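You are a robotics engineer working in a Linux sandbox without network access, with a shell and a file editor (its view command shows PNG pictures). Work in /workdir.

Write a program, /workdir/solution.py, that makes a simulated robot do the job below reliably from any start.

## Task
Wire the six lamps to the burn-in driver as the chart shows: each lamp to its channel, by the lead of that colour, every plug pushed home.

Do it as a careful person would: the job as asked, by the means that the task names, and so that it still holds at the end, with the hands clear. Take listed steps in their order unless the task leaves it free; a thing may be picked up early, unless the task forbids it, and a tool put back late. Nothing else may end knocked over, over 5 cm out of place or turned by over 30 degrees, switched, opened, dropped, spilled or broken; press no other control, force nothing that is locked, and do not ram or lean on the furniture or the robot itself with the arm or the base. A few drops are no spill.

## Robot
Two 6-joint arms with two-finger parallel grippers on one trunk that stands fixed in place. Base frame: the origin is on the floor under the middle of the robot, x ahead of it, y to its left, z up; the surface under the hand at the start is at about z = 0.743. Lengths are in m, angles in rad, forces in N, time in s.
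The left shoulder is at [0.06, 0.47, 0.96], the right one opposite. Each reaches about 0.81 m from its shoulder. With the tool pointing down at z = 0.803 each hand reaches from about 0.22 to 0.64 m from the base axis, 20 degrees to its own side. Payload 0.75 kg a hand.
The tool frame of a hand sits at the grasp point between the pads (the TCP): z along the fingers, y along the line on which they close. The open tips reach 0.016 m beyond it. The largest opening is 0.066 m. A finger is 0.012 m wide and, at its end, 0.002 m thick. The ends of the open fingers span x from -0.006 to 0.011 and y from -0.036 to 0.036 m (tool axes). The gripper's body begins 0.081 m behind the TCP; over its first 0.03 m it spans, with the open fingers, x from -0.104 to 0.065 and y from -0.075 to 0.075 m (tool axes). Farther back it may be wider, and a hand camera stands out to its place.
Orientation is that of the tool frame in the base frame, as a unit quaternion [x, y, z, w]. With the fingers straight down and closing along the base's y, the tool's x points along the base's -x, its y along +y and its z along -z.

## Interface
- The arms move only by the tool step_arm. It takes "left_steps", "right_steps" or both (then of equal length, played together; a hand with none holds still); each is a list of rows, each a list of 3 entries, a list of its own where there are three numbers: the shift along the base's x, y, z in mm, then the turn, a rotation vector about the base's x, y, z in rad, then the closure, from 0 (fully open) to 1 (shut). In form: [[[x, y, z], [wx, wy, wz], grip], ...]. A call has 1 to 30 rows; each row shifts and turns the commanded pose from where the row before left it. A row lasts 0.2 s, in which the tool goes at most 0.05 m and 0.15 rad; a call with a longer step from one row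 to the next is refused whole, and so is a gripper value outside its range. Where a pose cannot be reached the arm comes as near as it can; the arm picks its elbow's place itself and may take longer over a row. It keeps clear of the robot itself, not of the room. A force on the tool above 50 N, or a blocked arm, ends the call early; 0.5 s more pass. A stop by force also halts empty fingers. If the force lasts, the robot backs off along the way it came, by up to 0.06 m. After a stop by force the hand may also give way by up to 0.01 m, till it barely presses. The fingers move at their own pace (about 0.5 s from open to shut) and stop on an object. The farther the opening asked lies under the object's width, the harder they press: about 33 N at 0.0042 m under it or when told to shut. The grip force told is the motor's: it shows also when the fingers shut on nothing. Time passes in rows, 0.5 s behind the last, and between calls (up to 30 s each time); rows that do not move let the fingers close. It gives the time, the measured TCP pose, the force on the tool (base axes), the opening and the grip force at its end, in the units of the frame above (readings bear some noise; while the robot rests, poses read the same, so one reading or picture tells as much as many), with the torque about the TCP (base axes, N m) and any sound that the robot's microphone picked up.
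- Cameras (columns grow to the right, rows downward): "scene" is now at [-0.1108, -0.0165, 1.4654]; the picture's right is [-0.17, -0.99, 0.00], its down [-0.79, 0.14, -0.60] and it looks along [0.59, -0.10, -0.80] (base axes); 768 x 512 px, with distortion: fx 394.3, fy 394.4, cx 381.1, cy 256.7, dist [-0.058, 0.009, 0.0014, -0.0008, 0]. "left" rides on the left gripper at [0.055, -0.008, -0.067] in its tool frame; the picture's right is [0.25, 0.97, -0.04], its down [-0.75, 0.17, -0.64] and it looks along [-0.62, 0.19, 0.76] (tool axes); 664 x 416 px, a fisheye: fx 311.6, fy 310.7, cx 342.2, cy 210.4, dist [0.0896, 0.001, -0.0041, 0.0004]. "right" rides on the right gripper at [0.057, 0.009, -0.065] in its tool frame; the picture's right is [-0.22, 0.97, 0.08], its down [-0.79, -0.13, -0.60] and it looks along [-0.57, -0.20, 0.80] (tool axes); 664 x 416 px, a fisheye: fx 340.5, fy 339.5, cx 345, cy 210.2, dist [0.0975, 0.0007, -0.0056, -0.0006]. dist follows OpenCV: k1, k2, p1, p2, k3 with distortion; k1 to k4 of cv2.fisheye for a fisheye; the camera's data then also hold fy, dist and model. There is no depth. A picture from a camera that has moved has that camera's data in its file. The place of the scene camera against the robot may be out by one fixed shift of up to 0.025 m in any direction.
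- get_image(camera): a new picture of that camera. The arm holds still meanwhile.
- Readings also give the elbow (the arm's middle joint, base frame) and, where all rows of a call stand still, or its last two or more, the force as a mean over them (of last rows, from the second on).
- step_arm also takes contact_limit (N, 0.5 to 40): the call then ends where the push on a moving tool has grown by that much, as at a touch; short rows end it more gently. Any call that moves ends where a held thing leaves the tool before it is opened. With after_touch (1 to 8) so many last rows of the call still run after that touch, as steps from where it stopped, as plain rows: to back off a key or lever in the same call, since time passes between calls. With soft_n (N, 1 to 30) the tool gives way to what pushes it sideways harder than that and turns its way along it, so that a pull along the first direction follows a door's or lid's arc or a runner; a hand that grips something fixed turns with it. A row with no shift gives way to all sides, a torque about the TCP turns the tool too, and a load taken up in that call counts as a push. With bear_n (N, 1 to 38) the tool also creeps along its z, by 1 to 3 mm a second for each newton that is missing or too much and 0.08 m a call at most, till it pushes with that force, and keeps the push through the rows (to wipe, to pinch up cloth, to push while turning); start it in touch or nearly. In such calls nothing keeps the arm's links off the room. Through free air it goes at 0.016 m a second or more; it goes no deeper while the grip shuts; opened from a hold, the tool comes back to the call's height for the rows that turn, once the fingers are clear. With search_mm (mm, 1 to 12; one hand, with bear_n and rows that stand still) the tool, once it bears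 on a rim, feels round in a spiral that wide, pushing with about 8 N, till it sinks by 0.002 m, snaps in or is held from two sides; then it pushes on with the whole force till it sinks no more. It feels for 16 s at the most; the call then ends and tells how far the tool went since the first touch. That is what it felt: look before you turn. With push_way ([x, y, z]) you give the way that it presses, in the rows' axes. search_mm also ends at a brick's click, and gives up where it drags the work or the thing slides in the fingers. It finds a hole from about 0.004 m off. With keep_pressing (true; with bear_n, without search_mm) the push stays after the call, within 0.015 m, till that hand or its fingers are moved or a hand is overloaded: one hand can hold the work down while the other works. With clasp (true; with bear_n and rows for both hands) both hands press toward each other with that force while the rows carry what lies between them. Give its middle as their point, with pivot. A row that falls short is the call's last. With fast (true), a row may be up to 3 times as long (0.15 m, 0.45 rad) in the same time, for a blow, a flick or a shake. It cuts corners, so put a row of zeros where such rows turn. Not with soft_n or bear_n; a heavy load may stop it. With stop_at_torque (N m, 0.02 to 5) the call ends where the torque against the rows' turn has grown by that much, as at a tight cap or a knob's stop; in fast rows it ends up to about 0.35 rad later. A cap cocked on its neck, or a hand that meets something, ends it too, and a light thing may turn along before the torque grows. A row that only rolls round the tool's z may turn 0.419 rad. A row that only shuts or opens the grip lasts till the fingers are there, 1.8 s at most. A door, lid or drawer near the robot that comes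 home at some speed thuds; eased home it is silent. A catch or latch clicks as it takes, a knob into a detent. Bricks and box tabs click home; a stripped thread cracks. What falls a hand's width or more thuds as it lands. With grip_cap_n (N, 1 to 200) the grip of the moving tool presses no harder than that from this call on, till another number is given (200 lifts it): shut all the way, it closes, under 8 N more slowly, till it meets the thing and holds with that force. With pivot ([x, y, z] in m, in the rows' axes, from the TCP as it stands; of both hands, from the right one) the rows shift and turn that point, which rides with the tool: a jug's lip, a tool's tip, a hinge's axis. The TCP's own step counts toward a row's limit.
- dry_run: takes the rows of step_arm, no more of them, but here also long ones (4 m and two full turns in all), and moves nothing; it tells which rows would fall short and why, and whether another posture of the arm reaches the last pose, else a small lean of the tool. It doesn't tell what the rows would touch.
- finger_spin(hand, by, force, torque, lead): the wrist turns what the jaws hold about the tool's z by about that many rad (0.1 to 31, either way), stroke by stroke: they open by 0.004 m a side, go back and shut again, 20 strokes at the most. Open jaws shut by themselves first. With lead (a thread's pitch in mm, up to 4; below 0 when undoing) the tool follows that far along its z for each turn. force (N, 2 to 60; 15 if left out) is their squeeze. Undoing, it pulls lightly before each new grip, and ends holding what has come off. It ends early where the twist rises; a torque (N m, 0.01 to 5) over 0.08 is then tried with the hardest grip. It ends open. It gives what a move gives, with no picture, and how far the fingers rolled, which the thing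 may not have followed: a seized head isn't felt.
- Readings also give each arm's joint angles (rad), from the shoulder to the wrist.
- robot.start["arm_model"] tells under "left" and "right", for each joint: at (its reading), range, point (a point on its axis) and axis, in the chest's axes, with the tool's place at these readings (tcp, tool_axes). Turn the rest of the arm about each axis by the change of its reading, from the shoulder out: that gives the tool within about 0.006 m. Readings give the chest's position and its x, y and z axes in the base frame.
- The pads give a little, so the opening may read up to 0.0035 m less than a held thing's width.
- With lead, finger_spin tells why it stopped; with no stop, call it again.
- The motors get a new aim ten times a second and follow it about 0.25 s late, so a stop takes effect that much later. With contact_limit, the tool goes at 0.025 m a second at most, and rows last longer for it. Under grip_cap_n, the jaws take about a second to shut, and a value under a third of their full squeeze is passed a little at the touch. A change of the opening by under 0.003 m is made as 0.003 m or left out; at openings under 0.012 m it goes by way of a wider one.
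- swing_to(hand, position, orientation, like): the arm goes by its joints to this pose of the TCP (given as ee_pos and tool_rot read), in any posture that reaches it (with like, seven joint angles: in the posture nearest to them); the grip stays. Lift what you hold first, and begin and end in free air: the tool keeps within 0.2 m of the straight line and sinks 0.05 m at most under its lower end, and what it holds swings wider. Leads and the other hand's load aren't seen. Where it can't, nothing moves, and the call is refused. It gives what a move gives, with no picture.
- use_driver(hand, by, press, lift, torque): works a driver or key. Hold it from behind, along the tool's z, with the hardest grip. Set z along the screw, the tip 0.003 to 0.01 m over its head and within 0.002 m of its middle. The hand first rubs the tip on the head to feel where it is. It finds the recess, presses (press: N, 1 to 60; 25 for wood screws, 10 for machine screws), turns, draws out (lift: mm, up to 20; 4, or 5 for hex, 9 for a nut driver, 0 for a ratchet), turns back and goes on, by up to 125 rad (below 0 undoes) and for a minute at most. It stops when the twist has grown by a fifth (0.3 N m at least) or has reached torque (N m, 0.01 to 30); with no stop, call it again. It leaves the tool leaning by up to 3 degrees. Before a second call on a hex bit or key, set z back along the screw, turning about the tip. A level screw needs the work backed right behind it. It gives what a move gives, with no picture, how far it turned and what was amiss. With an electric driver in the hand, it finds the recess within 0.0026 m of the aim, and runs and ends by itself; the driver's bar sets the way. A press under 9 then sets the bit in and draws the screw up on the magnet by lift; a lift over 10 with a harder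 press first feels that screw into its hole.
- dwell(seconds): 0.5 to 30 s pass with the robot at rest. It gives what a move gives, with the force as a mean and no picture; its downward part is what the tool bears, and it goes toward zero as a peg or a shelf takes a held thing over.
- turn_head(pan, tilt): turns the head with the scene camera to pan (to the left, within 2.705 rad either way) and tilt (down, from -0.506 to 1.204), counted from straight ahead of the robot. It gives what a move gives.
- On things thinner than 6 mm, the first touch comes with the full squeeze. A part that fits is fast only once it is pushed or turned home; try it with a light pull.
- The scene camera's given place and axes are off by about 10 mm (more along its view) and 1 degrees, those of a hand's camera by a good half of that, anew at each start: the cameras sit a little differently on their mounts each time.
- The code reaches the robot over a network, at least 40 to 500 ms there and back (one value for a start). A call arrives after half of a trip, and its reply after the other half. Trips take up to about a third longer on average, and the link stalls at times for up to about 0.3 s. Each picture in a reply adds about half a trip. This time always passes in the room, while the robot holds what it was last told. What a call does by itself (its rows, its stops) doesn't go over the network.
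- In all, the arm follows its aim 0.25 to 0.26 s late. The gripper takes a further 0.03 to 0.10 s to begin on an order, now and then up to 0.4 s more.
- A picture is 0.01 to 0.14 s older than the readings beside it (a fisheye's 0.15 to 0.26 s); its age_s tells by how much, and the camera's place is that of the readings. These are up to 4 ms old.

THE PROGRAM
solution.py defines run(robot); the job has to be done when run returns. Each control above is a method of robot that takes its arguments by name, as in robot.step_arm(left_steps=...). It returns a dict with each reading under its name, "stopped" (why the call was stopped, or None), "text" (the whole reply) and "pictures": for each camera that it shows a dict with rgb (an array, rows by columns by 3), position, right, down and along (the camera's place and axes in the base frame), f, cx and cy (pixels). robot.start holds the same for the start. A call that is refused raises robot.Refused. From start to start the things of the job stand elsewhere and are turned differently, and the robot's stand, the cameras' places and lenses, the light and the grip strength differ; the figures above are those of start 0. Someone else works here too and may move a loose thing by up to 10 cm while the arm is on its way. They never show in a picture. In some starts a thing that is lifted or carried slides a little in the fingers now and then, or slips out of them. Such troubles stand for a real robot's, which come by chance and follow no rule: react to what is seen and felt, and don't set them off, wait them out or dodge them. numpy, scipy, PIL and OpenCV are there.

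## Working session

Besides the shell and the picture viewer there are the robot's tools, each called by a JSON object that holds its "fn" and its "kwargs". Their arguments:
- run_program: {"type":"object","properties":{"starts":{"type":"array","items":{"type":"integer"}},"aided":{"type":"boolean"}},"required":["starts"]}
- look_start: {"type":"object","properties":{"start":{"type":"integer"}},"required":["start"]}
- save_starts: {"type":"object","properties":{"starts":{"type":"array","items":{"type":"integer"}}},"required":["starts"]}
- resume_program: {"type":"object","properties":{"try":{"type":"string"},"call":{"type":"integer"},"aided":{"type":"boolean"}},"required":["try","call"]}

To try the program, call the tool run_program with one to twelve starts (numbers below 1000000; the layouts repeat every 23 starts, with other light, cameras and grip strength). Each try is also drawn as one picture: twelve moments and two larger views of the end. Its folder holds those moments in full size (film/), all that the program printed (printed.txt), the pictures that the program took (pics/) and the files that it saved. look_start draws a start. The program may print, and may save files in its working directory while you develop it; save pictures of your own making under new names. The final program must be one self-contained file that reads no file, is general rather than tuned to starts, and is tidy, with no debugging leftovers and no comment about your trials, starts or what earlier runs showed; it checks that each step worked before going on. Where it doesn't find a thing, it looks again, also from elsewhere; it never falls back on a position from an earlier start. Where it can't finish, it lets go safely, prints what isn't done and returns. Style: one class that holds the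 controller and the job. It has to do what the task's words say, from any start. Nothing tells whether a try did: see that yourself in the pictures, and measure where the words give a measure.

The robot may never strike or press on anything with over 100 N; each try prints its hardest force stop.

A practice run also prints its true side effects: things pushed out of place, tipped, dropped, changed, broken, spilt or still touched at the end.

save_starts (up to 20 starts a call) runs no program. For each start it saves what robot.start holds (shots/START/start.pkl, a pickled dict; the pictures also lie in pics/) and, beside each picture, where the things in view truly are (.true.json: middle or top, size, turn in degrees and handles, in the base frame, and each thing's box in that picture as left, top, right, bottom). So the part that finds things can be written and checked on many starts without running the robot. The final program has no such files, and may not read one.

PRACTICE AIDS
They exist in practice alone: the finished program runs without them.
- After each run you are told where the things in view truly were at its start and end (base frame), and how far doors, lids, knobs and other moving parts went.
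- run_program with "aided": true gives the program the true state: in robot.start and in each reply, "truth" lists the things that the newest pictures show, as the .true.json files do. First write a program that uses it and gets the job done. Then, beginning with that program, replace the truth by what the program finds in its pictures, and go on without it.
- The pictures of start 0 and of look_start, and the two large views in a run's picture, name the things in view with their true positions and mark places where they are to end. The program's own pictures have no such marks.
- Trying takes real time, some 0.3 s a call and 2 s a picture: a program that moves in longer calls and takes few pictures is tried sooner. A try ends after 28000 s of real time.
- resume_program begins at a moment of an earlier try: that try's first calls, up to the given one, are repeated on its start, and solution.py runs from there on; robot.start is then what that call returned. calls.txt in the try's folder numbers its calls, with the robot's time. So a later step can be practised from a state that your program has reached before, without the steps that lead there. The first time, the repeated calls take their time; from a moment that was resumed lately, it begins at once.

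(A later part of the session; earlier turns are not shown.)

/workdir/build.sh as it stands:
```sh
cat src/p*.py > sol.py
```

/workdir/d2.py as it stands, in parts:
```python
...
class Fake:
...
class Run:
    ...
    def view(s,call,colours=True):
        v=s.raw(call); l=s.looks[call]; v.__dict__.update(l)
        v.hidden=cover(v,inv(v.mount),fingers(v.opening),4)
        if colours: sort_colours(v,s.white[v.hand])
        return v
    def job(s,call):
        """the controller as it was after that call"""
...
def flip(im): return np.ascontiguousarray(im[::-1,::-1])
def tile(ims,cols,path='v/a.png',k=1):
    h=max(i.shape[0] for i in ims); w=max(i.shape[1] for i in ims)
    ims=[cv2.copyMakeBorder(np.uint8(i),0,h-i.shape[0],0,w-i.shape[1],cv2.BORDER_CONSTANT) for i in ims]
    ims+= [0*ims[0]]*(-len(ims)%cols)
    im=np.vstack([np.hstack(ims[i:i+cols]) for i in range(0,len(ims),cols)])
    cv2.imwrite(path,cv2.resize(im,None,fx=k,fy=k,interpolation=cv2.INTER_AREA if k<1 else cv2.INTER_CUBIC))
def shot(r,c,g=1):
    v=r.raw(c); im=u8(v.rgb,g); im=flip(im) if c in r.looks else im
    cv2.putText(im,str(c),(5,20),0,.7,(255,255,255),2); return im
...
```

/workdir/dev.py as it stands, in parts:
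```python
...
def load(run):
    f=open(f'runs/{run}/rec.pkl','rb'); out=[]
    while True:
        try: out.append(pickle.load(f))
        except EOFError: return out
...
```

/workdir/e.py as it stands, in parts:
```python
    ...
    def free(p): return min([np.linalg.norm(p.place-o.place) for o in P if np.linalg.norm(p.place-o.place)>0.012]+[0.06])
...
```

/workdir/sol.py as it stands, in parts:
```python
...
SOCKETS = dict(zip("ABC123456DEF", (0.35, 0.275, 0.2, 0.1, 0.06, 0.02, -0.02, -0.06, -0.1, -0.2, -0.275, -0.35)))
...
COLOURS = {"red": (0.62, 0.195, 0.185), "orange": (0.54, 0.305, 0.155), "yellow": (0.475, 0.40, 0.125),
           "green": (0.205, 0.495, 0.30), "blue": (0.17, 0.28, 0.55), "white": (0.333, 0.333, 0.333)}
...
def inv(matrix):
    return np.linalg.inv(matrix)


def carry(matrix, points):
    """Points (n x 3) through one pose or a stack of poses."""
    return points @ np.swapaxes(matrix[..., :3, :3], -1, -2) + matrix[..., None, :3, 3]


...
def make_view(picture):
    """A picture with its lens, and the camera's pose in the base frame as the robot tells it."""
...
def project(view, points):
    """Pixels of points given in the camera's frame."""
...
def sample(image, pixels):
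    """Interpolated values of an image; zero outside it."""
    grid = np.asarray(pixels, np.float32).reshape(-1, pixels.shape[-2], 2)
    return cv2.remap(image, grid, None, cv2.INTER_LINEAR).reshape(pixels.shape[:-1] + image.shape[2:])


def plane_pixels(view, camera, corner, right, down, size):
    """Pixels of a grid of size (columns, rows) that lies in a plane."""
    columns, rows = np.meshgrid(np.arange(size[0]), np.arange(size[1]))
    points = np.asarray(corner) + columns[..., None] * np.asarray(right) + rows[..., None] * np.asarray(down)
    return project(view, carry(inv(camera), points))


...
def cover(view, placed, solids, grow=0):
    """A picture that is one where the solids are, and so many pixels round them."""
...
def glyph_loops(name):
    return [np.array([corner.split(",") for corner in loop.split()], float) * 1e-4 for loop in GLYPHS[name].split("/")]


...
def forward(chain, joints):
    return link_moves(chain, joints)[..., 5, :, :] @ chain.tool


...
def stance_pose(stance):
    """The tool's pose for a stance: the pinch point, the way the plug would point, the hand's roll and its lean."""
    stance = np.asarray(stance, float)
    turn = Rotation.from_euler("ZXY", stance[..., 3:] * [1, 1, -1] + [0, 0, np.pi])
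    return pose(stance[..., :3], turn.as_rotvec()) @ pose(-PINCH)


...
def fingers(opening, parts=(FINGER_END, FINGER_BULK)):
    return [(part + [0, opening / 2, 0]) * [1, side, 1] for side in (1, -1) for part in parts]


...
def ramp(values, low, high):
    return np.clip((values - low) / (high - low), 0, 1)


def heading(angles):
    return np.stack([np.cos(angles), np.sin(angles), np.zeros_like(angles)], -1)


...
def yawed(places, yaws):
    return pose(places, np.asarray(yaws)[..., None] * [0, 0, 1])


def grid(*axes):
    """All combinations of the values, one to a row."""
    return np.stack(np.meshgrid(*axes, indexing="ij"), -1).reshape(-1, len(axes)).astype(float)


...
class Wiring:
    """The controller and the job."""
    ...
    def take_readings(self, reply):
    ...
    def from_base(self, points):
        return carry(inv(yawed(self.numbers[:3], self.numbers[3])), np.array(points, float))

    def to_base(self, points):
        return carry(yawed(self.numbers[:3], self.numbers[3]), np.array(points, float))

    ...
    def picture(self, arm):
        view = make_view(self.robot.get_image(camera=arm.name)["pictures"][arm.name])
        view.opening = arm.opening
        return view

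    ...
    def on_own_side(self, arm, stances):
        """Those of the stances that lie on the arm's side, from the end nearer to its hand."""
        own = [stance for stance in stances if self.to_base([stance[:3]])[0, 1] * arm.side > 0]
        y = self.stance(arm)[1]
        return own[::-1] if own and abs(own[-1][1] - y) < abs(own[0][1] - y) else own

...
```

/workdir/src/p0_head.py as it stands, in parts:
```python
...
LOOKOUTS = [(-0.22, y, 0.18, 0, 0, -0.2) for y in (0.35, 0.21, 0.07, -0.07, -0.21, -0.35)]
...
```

View /workdir/v/a.png

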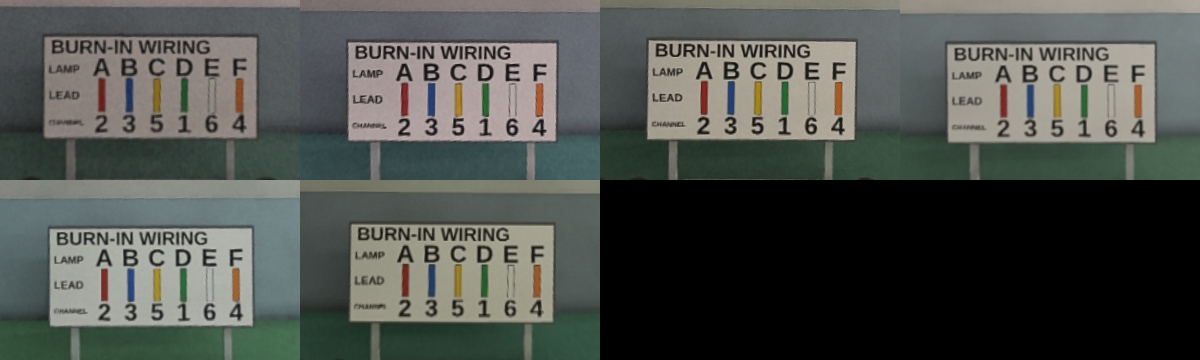

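```bash
cd /workdir && export OMP_NUM_THREADS=1 OPENBLAS_NUM_THREADS=1; cat > src/p6_chart.py <<'E'


# ---------------------------------------------------------------- the chart

def glyph_pattern(name):
    """A letter or digit, 18 pixels high and dark, in the middle of a light picture."""
    loops = glyph_loops(name)
    low, high = np.vstack(loops).min(0), np.vstack(loops).max(0)
    pattern = np.ones((184, 184), np.float32)
    cv2.fillPoly(pattern, [np.int32(92 + (loop - (low + high) / 2) * [144, -144] / (high - low)[1]) for loop in loops], 0)
    return cv2.GaussianBlur(cv2.resize(pattern, (23, 23), interpolation=cv2.INTER_AREA), (0, 0), 0.8)


def read_chart(view, camera):
    """The colour of the lead for each socket, or nothing if the chart can't be read surely.

    The chart stands behind the driver. Each of its six columns has a lamp's letter, a bar and a channel's digit.
    """
    columns, digit_row = np.int32(np.round(26.8 * np.arange(6))), 56
    names = sorted(SOCKETS, key=str.isdigit)
    patterns = [glyph_pattern(name) for name in names]

    def best_place(step, tilt):
        right, down = step * np.array([[0, -1, tilt], [0, -tilt, -1]])
        flat = sample(view.rgb, plane_pixels(view, camera, [0.13, 0.35, 0.46], right, down, (380, 220)))
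        fits = np.dstack([cv2.matchTemplate(flat.mean(2), pattern, cv2.TM_CCOEFF_NORMED) for pattern in patterns])
        pairs = fits[:-digit_row, :, :6].max(2) + fits[digit_row:, :, 6:].max(2)
        _, score, _, (left, top) = cv2.minMaxLoc(sum(pairs[:, at:at - columns[-1] - 1] for at in columns))
        return score, cv2.dilate(fits, np.ones((5, 5)))[top:, left:], flat[top + 11:, left + 11:]

    trials = (best_place(*trial) for trial in grid(np.arange(0.0017, 0.00235, 0.00004), [-0.025, 0, 0.025]))
    _, fits, flat = max(trials, key=lambda trial: trial[0])
    strip = cv2.blur(flat, (3, 20))[digit_row // 2] + 1
    bars = strip[columns] / strip[columns + 11]
    tints = np.linalg.norm((bars / bars.sum(1, keepdims=True))[:, None] - list(COLOURS.values()), axis=2)
    picks = []
    for scores in (fits[0, columns, :6], fits[digit_row, columns, 6:], 1 - 2 * tints):
        column, pick = linear_sum_assignment(-scores)
        if scores[column, pick].min() < 0.65:
            return {}
        picks.append(pick)
    return {names[index]: list(COLOURS)[colour] for lamp, channel, colour in zip(*picks) for index in (lamp, 6 + channel)}
E
sed -i 's/^# -* the rig and the chart/# ---------------------------------------------------------------- the rig/' src/p3_rig.py
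sh build.sh; cat > t33.py <<'E'
from d2 import *
import sol
L=sol.linear_sum_assignment
def spy(c):
    r,p=L(c); s=-c; own=s[r,p].copy(); s=s.copy(); s[r,p]=-1; print('%.2f/%.2f'%(own.min(),(own-s.max(1)).min()),end=' '); return r,p
sol.linear_sum_assignment=spy
ref=dict(zip("ABCDEF235164", ["red", "blue", "yellow", "green", "white", "orange"] * 2))
for d,p,rig in pickle.load(open('scenes.pkl','rb')):
    v=make_view(p); t=time.time(); c=read_chart(v,inv(yawed(rig[:3],rig[3]))@v.told); print(d[5:],c==ref,round(time.time()-t,1))
E
python3 t33.py
```

```text
0.91/0.13 0.94/0.06 0.97/0.20 006_start3 True 1.6
0.89/0.11 0.90/0.06 0.88/0.15 006_start8 True 1.6
0.91/0.13 0.92/0.07 0.92/0.12 007_start1 True 1.5
0.89/0.08 0.92/0.06 0.95/0.18 007_start12 True 1.5
0.90/0.12 0.90/0.07 0.87/0.11 007_start13 True 1.5
0.91/0.12 0.91/0.04 0.92/0.21 007_start14 True 1.5
0.91/0.11 0.93/0.07 0.88/0.09 007_start15 True 1.5
0.92/0.11 0.93/0.07 0.94/0.17 007_start16 True 1.5
0.88/0.11 0.91/0.05 0.96/0.17 007_start17 True 1.5
0.93/0.12 0.93/0.06 0.91/0.17 007_start18 True 1.5
0.92/0.12 0.91/0.07 0.91/0.18 007_start19 True 1.5
0.93/0.12 0.93/0.06 0.91/0.14 007_start20 True 1.5
0.90/0.12 0.94/0.10 0.95/0.19 007_start21 True 1.5
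0.92/0.13 0.93/0.07 0.93/0.19 007_start22 True 1.5
0.90/0.12 0.94/0.07 0.95/0.18 009_start12 True 1.5
0.93/0.12 0.93/0.06 0.91/0.14 009_start20 True 1.5
0.90/0.12 0.94/0.07 0.95/0.18 010_start12 True 1.5
0.93/0.13 0.94/0.07 0.87/0.08 010_start15 True 1.4
0.90/0.11 0.93/0.05 0.96/0.17 010_start17 True 1.4
0.94/0.13 0.93/0.08 0.92/0.16 010_start20 True 1.5
0.94/0.12 0.93/0.08 0.97/0.19 011_start0 True 1.5
0.93/0.13 0.94/0.07 0.87/0.08 011_start15 True 1.5
0.91/0.13 0.93/0.04 0.96/0.17 011_start17 True 1.5
0.94/0.13 0.93/0.07 0.91/0.14 011_start20 True 1.5
0.93/0.12 0.93/0.08 0.97/0.18 013_start0 True 1.5
0.90/0.11 0.94/0.07 0.94/0.18 013_start12 True 1.5
0.92/0.11 0.92/0.05 0.88/0.10 013_start15 True 1.6
0.93/0.12 0.93/0.06 0.91/0.14 013_start20 True 1.6
```

```bash
cd /workdir && export OMP_NUM_THREADS=1 OPENBLAS_NUM_THREADS=1; cat > t34.py <<'E'
from d2 import *
rigs={int(d.split('start')[1]):rig for d,p,rig in pickle.load(open('scenes.pkl','rb'))}
P=grid(np.arange(-0.01,-0.37,-0.01),np.arange(0.5,-0.5,-0.01),[0.006])
ring=P[:,None]+heading(np.arange(8)*np.pi/4)*0.02
def looks(j,arm,mode):
    inner=j.from_base([[0.33,0.03*arm.side,0.8]])[0,1]
    if mode==0: return j.on_own_side(arm,LOOKOUTS)
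    ys=np.linspace(0.36*arm.side,inner,int(abs(0.36*arm.side-inner)/0.17)+2)
    if mode==1: return [(-0.22,y,0.18,0,0,-0.2) for y in ys]+[(-0.27,inner+0.03*arm.side,0.15,0,0,-0.55)]
    if mode==2: return [(-0.21,y,0.17,0,0,-0.25) for y in ys]+[(-0.27,y,0.14,0,0,-0.5) for y in (inner+0.03*arm.side,inner+0.22*arm.side)]
ims=[]
for mode in (0,1,2):
    worst=np.zeros(len(P)); 
    for s,rig in sorted(rigs.items()):
        st=pickle.load(open(f'shots/{s}/start.pkl','rb')); j=Wiring(Fake(st)); j.numbers[:5]=rig; best=np.full(len(P),0.6)
        for a in j.arms:
            v=make_view(st['pictures'][a.name]); m=inv(forward(a.chain,a.joints))@v.told; v.hidden=cover(v,inv(m),fingers(0.066),4)
            if mode==0: print(s,a.name[0],v.focal[0],(m[:3,2]*100).round(),end=' ' if a.side>0 else '\n')
            for stance in looks(j,a,mode):
                cam=stance_pose(stance)@m; ok=(sample(1-v.hidden,project(v,carry(inv(cam),ring)))>.9).all(1)
                best=np.where(ok,np.minimum(best,np.linalg.norm(P-cam[:3,3],axis=1)),best)
        best[j.to_base(P)[:,0]<0.21]=0
        worst=np.maximum(worst,best)
    ims.append(cv2.resize(cv2.applyColorMap(np.uint8(ramp(worst,0.24,0.44)*255).reshape(36,100),cv2.COLORMAP_JET),None,fx=5,fy=5,interpolation=0))
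tile(ims,1)
E
python3 t34.py
```

```text
0 l 311.6 [-62.  19.  76.] 0 r 340.5 [-57. -20.  80.]
1 l 347.5 [-60.  12.  79.] 1 r 337.0 [-54. -17.  83.]
3 l 345.3 [-54.   8.  84.] 3 r 346.1 [-51. -20.  83.]
8 l 317.0 [-53.  15.  83.] 8 r 327.0 [-61. -10.  79.]
12 l 345.0 [-58.  18.  79.] 12 r 351.9 [-61. -16.  77.]
13 l 325.1 [-55.  13.  83.] 13 r 317.0 [-53. -16.  84.]
14 l 340.1 [-58.  14.  80.] 14 r 313.6 [-64. -16.  75.]
15 l 321.1 [-63.  20.  75.] 15 r 317.3 [-55. -12.  83.]
16 l 317.4 [-62.  15.  77.] 16 r 325.8 [-65. -12.  75.]
17 l 314.5 [-53.  21.  82.] 17 r 341.9 [-53. -20.  82.]
18 l 328.1 [-56.  15.  82.] 18 r 313.3 [-63. -18.  76.]
19 l 348.4 [-62.  18.  76.] 19 r 330.0 [-57. -17.  80.]
20 l 318.0 [-53.  18.  83.] 20 r 317.4 [-55. -17.  82.]
21 l 328.6 [-58.  22.  78.] 21 r 339.2 [-64. -10.  76.]
22 l 317.1 [-59.  15.  79.] 22 r 310.5 [-63. -16.  76.]
```

View /workdir/v/a.png

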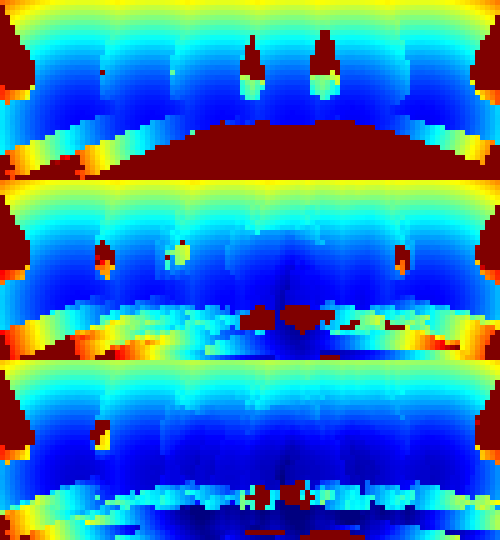

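```bash
cd /workdir && export OMP_NUM_THREADS=1 OPENBLAS_NUM_THREADS=1; cat > t34.py <<'E'
from d2 import *
rigs={int(d.split('start')[1]):rig for d,p,rig in pickle.load(open('scenes.pkl','rb'))}
P=grid(np.arange(-0.01,-0.37,-0.02),np.arange(0.48,-0.49,-0.02),[0.006])
ring=P[:,None]+heading(np.arange(6)*np.pi/3)*0.016
S=[]
for s,rig in sorted(rigs.items()):
    st=pickle.load(open(f'shots/{s}/start.pkl','rb')); j=Wiring(Fake(st)); j.numbers[:5]=rig
    for a in j.arms:
        a.v=make_view(st['pictures'][a.name]); a.m=inv(forward(a.chain,a.joints))@a.v.told; a.free={o:1-cover(a.v,inv(a.m),fingers(o),4) for o in (0.066,0.022,0.005)}
    S.append(j)
wgt=np.exp(-(P[:,1]/0.33)**2)
def ev(f,o):
    miss=[];dist=[];n=[];worst=np.zeros(len(P))
    for j in S:
        best=np.full(len(P),0.6);c=0
        for a in j.arms:
            for stance in f(j,a):
                c+=1;cam=stance_pose(stance)@a.m; ok=(sample(a.free[o],project(a.v,carry(inv(cam),ring)))>.9).all(1)
                d=np.linalg.norm(P-cam[:3,3],axis=1); best=np.where(ok&(d<0.43),np.minimum(best,d),best)
        w=wgt*(j.to_base(P)[:,0]>0.21); miss.append(np.average(best>.5,weights=w)); dist.append(np.average(best,weights=w*(best<.5))); n.append(c)
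    return round(100*np.mean(miss),2),round(np.mean(dist),3),round(np.mean(n),1)
res=[]
for o in (0.066,0.022,0.005):
  for x,z,lean in ((-0.22,0.18,-0.2),(-0.24,0.17,-0.3),(-0.26,0.17,-0.45),(-0.25,0.17,-0.38),(-0.2,0.15,-0.25)):
    for yaw in (0,0.25):
      for back in ((),(0.05,),(0.03,0.22)):
        def f(j,a):
            inner=j.from_base([[0.33,0.04*a.side,0.8]])[0,1]; ys=np.linspace(0.36*a.side,inner,int(abs(0.36*a.side-inner)/0.17)+2)
            return [(x,y,z,-yaw*a.side,0,lean) for y in ys]+[(-0.3,inner+b*a.side,0.14,-yaw*a.side,0,-0.55) for b in back]
        res.append((*ev(f,o),o,x,z,lean,yaw,len(back)))
for nb in (0,1,2):
    for r in sorted(r for r in res if r[-1]==nb)[:7]: print(*r)
    print()
E
python3 t34.py
```

```text
1.03 0.292 6.6 0.066 -0.25 0.17 -0.38 0.25 0
1.16 0.291 6.6 0.066 -0.25 0.17 -0.38 0 0
2.08 0.292 6.6 0.066 -0.24 0.17 -0.3 0.25 0
2.75 0.291 6.6 0.066 -0.24 0.17 -0.3 0 0
3.98 0.291 6.6 0.066 -0.26 0.17 -0.45 0.25 0
4.3 0.29 6.6 0.066 -0.26 0.17 -0.45 0 0
7.89 0.298 6.6 0.066 -0.22 0.18 -0.2 0 0

0.43 0.284 8.6 0.066 -0.24 0.17 -0.3 0 1
0.54 0.285 8.6 0.066 -0.25 0.17 -0.38 0 1
0.59 0.285 8.6 0.066 -0.24 0.17 -0.3 0.25 1
0.72 0.286 8.6 0.066 -0.25 0.17 -0.38 0.25 1
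1.69 0.289 8.6 0.066 -0.22 0.18 -0.2 0.25 1
1.81 0.288 8.6 0.066 -0.22 0.18 -0.2 0 1
3.18 0.266 8.6 0.066 -0.2 0.15 -0.25 0.25 1

0.3 0.28 10.6 0.066 -0.24 0.17 -0.3 0 2
0.43 0.281 10.6 0.066 -0.24 0.17 -0.3 0.25 2
0.44 0.281 10.6 0.066 -0.25 0.17 -0.38 0 2
0.7 0.282 10.6 0.066 -0.25 0.17 -0.38 0.25 2
0.87 0.282 10.6 0.066 -0.22 0.18 -0.2 0 2
0.95 0.282 10.6 0.066 -0.22 0.18 -0.2 0.25 2
1.74 0.261 10.6 0.066 -0.2 0.15 -0.25 0 2
```

```bash
cd /workdir && cat runs/013_start*/out.txt | awk '/JOB/{j=$0; c=($5=="None")} /shut/{if(c)print substr(j,1,45),$3}'; sed -n '/^632 JOB/,/^649 JOB/p' runs/013_start12/out.txt | cut -c1-150; sed -n '/^488 plugs/,/^524 JOB/p;/^560 plugs/,/^603 JOB/p' runs/013_start12/out.txt | grep 'plugs\|JOB' | cut -c1-150
```

```text
243 JOB left yellow None 0.0 1.5 0.5 [-252.5  0.0118
299 JOB left red None 0.0 1.52 0.5 [-84.9 78. 0.0118
418 JOB right green None 0.05 2.24 0.5 [-82.3 0.0017
488 JOB left red None 0.145 3.82 0.5 [-72.7 1 0.0025
527 JOB left red None 0.145 6.1 1.51 [-99.0 2 0.0042
252 JOB left yellow None 0.0 1.51 0.5 [-254.0 0.0117
304 JOB right orange None 0.0 1.51 0.5 [-255. 0.0117
327 JOB left white None 0.0 1.7 0.5 [-50.2 -1 0.0126
386 JOB right orange None 0.0 1.92 0.5 [-238. 0.0117
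410 JOB right orange None 0.0 2.16 0.5 [-231. 0.0117
506 JOB left red None 0.098 2.39 0.5 [-112.0  0.0019
560 JOB right white None 0.113 2.82 0.5 [-114 0.0027
585 JOB left green None 0.098 4.34 1.11 [-73. 0.0032
649 JOB right white None 0.034 2.5 0.5 [-135. 0.0014
195 JOB right green None 0.0 1.35 0.5 [-151.8 0.0115
248 JOB left yellow None 0.0 1.6 0.5 [-202.6  0.0115
309 JOB left red None 0.0 1.71 0.5 [-95.6 97. 0.0115
394 JOB left yellow None 0.0 2.15 0.5 [-141.4 0.0115
448 JOB right orange None 0.0 2.62 0.5 [-299. 0.0115
368 JOB right green None 0.0 1.37 0.5 [-183.5 0.0109
420 JOB left yellow None 0.0 2.46 0.5 [-309.3 0.011
632 JOB left white 6 0.0 0.4 0.5 [-113.3 -11.0 6.6 802.2 0.0 389.5] False
634    refit 0.89 [-14.5 1.4 -1.3 25.8 -24.5 -3015.8]
636 FAILED
642 plugs w85(-112,-10,0.8)
649 plugs w85(-112,-10,0.8)
649 JOB right white None 0.034 2.5 0.5 [-135.5 -33.2 3.6 709.0 0.0 250.0] [-177.4 -10.1 500.0]
488 plugs r98(-56,215,-1.6) g72(-38,-42,-2.2) w97(-81,-82,1.3)
488 JOB right white None 0.034 2.39 0.5 [-90.7 -114.1 3.6 1368.6 0.0 250.0] [-178.1 -70.2 1000.0]
499 plugs g73(-37,-42,-2.2) w96(-81,-82,1.2)
506 plugs r99(-57,215,-1.6) g73(-37,-42,-2.2) w96(-81,-82,1.2)
506 JOB left red None 0.098 2.39 0.5 [-112.0 278.2 3.6 -351.3 0.0 250.0] [-216.0 246.0 0.0]
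524 plugs r96(-155,185,-2.1)
524 JOB left red 2 0.0 -0.19 0.5 [-153.7 186.9 6.5 -2106.5 0.0 380.5] False
560 plugs g71(-36,-41,-2.2) w96(-80,-81,1.3)
560 JOB right white None 0.113 2.82 0.5 [-114.6 -188.7 3.6 1356.1 0.0 250.0] [-203.2 -109.3 1000.0]
578 plugs g60(-18,-14,0.9) w50(-54,-43,0.9)
585 plugs g82(-10,-7,0.9) w50(-54,-43,0.9)
585 JOB left green None 0.098 4.34 1.11 [-73.9 -78.8 4.6 760.5 -150.0 50.0] [-240.0 -54.0 0.0]
603 plugs g68(-133,-21,0.0) w88(-204,-7,0.8)
603 JOB left green 1 0.0 0.25 0.5 [-139.6 -20.7 6.6 11.6 0.0 365.7] False
```

```bash
cd /workdir && export OMP_NUM_THREADS=1 OPENBLAS_NUM_THREADS=1; cat > t35.py <<'E'
from d2 import *
r=Run(sys.argv[1]); lo,hi=int(sys.argv[2]),int(sys.argv[3]); j=r.job(lo)
for n in range(lo,hi+1):
    name,k,rep=r.L[n]
    if name!='step_arm': continue
    j.take_readings(rep)
    for a in j.arms:
        rows=k.get(a.name+'_steps')
        if rows:
            print(n,a.name[0],len(rows),(j.stance(a)*1000).round(),a.opening,rep[a.name+'_contact_force'],rep.get('heard') or '')
            if rep['stopped']: print(np.array([x[0] for x in rows]).T.round(),rep['text'][:300])
E
python3 t35.py 013_start0 489 500; python3 d2.py 013_start12 2 1 634 652; cp v/a.png v/b.png;  python3 d2.py 013_start0 2 1 490 492; python3 -c "
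import cv2,numpy as np
cv2.imwrite('v/a.png',np.vstack([cv2.imread('v/a.png'),cv2.imread('v/b.png')]))"
```

```text
489 l 16 [-75. 192.  59. 297.  11. 459.] 0.0217 [2.9, -3.5, 5.5] 
491 l 8 [-72. 189.  26. 319.   1. 449.] 0.0217 [-11.9, 10.0, 6.4] 
493 l 6 [-73. 188.   3. 316.   5. 447.] 0.0217 [-9.7, 10.7, 6.2] 
494 l 4 [-73. 187.   3. 317.   1. 452.] 0.0211 [-9.9, 9.9, 12.3] 
495 l 3 [-72. 187.   3. 311.   1. 450.] 0.0207 [-6.0, 5.2, 7.9] 
496 l 2 [-72. 184.   3. 316. -12. 450.] 0.0025 [-2.5, 2.4, 3.9] 
497 l 23 [-98. 193.  60. 284.  29. 475.] 0.0027 [1.0, 7.4, -0.4] 
[[  1.   1.   0.   0.   0.   0.  -6. -10. -16. -21. -24. -25. -24. -21. -15. -12.  -4.  -1.  -0.  -0.  -0.  -0.   0.]
 [ -2.  -1.  -0.  -0.  -0.  -0.  -0.  -6. -10. -12. -14. -13. -14. -12. -12.  -4.  -2.   3.   1.   1.   1.   0.   0.]
 [ 14.  12.  16.  16.  12.   4.  -3.   0.   0.   0.   0.  -0.   0.   0.  -3. -10.   0.  -8. -12. -15. -12.  -5.   0.]] clock: 927.8
left_ee_pos: [0.4424, 0.1716, 0.8172]
left_tool_rot: [-0.161, 0.963, 0.032, 0.213]
left_contact_force: [1.0, 7.4, -0.4]
left_wrist_torque: [0.37, 0.05, 0.15]
left_opening: 0.0027
left_grasp_force: 33.4
left_joint angles: [0.82, 0.552, 0.0, 1.688, -0.564, 0.792, 1.531]
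left_elbow: [0.202
498 l 2 [-101.  190.   59.  280.   24.  464.] 0.0217 [5.9, -5.7, 1.0] 
499 l 7 [-104.  192.   77.  280.   41.  451.] 0.0217 [-1.4, 3.3, -9.5] 
500 l 13 [-219.   66.  181.   10.   -5. -194.] 0.0657 [-15.0, 21.3, -5.4] Traceback (most recent call last):
  File "/workdir/d2.py", line 57, in <module>
    tile([shot(r,c) for c in cs],int(sys.argv[2]),k=float(sys.argv[3]))
          ~~~~^^^^^
  File "/workdir/d2.py", line 46, in shot
    v=r.raw(c); im=u8(v.rgb,g); im=flip(im) if c in r.looks else im
  File "/workdir/d2.py", line 22, in raw
    name,k,r=s.L[call]; p=dict(r['pictures'][k['camera']]); p['rgb']=cv2.imdecode(p['rgb'],1)[...,::-1]; return make_view(p)
                                             ~^^^^^^^^^^
KeyError: 'camera'
Traceback (most recent call last):
  File "<string>", line 3, in <module>
    cv2.imwrite('v/a.png',np.vstack([cv2.imread('v/a.png'),cv2.imread('v/b.png')]))
                          ~~~~~~~~~^^^^^^^^^^^^^^^^^^^^^^^^^^^^^^^^^^^^^^^^^^^^^^^
ValueError: all the input array dimensions except for the concatenation axis must match exactly, but along dimension 1, the array at index 0 has size 1328 and the array at index 1 has size 500
```

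View /workdir/v/a.png

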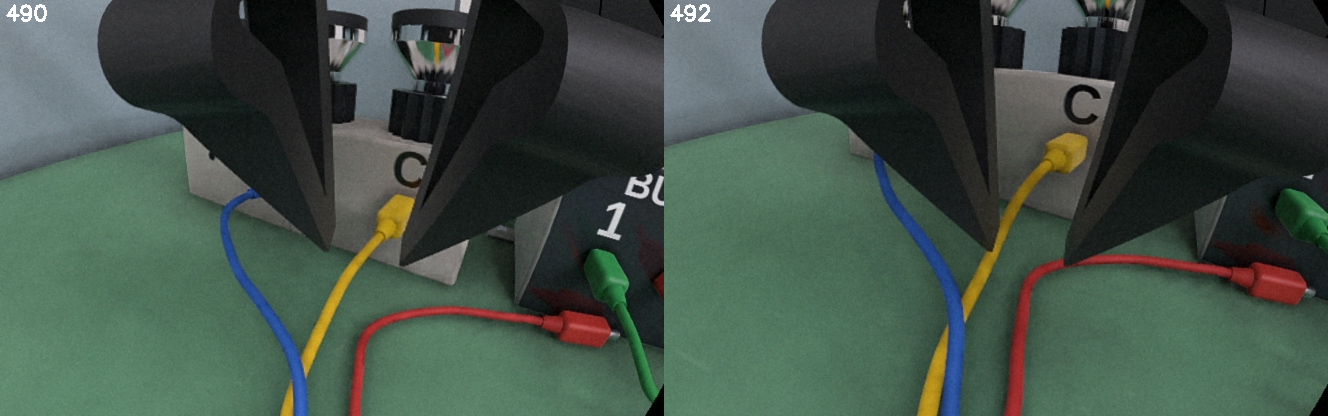

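```bash
cd /workdir && export OMP_NUM_THREADS=1 OPENBLAS_NUM_THREADS=1; cat >> d2.py <<'E'
PAL=np.float32([[0,0,255],[0,140,255],[0,255,255],[0,220,0],[255,80,0],[255,255,255]])
def labels(v): return flip(np.uint8(np.clip(np.dstack([v.masks[c] for c in COLOURS])@PAL,0,255)*(1-v.hidden[...,None])+60*v.hidden[...,None]))
E
python3 -c "
from d2 import *
r=Run('013_start12'); v=r.view(634); w=r.view(713)
tile([shot(r,634)[150:,180:560],labels(v)[150:,180:560],shot(r,713)[150:,180:560],labels(w)[150:,180:560]],2,k=1.3)"
```

```text
(no output)
```

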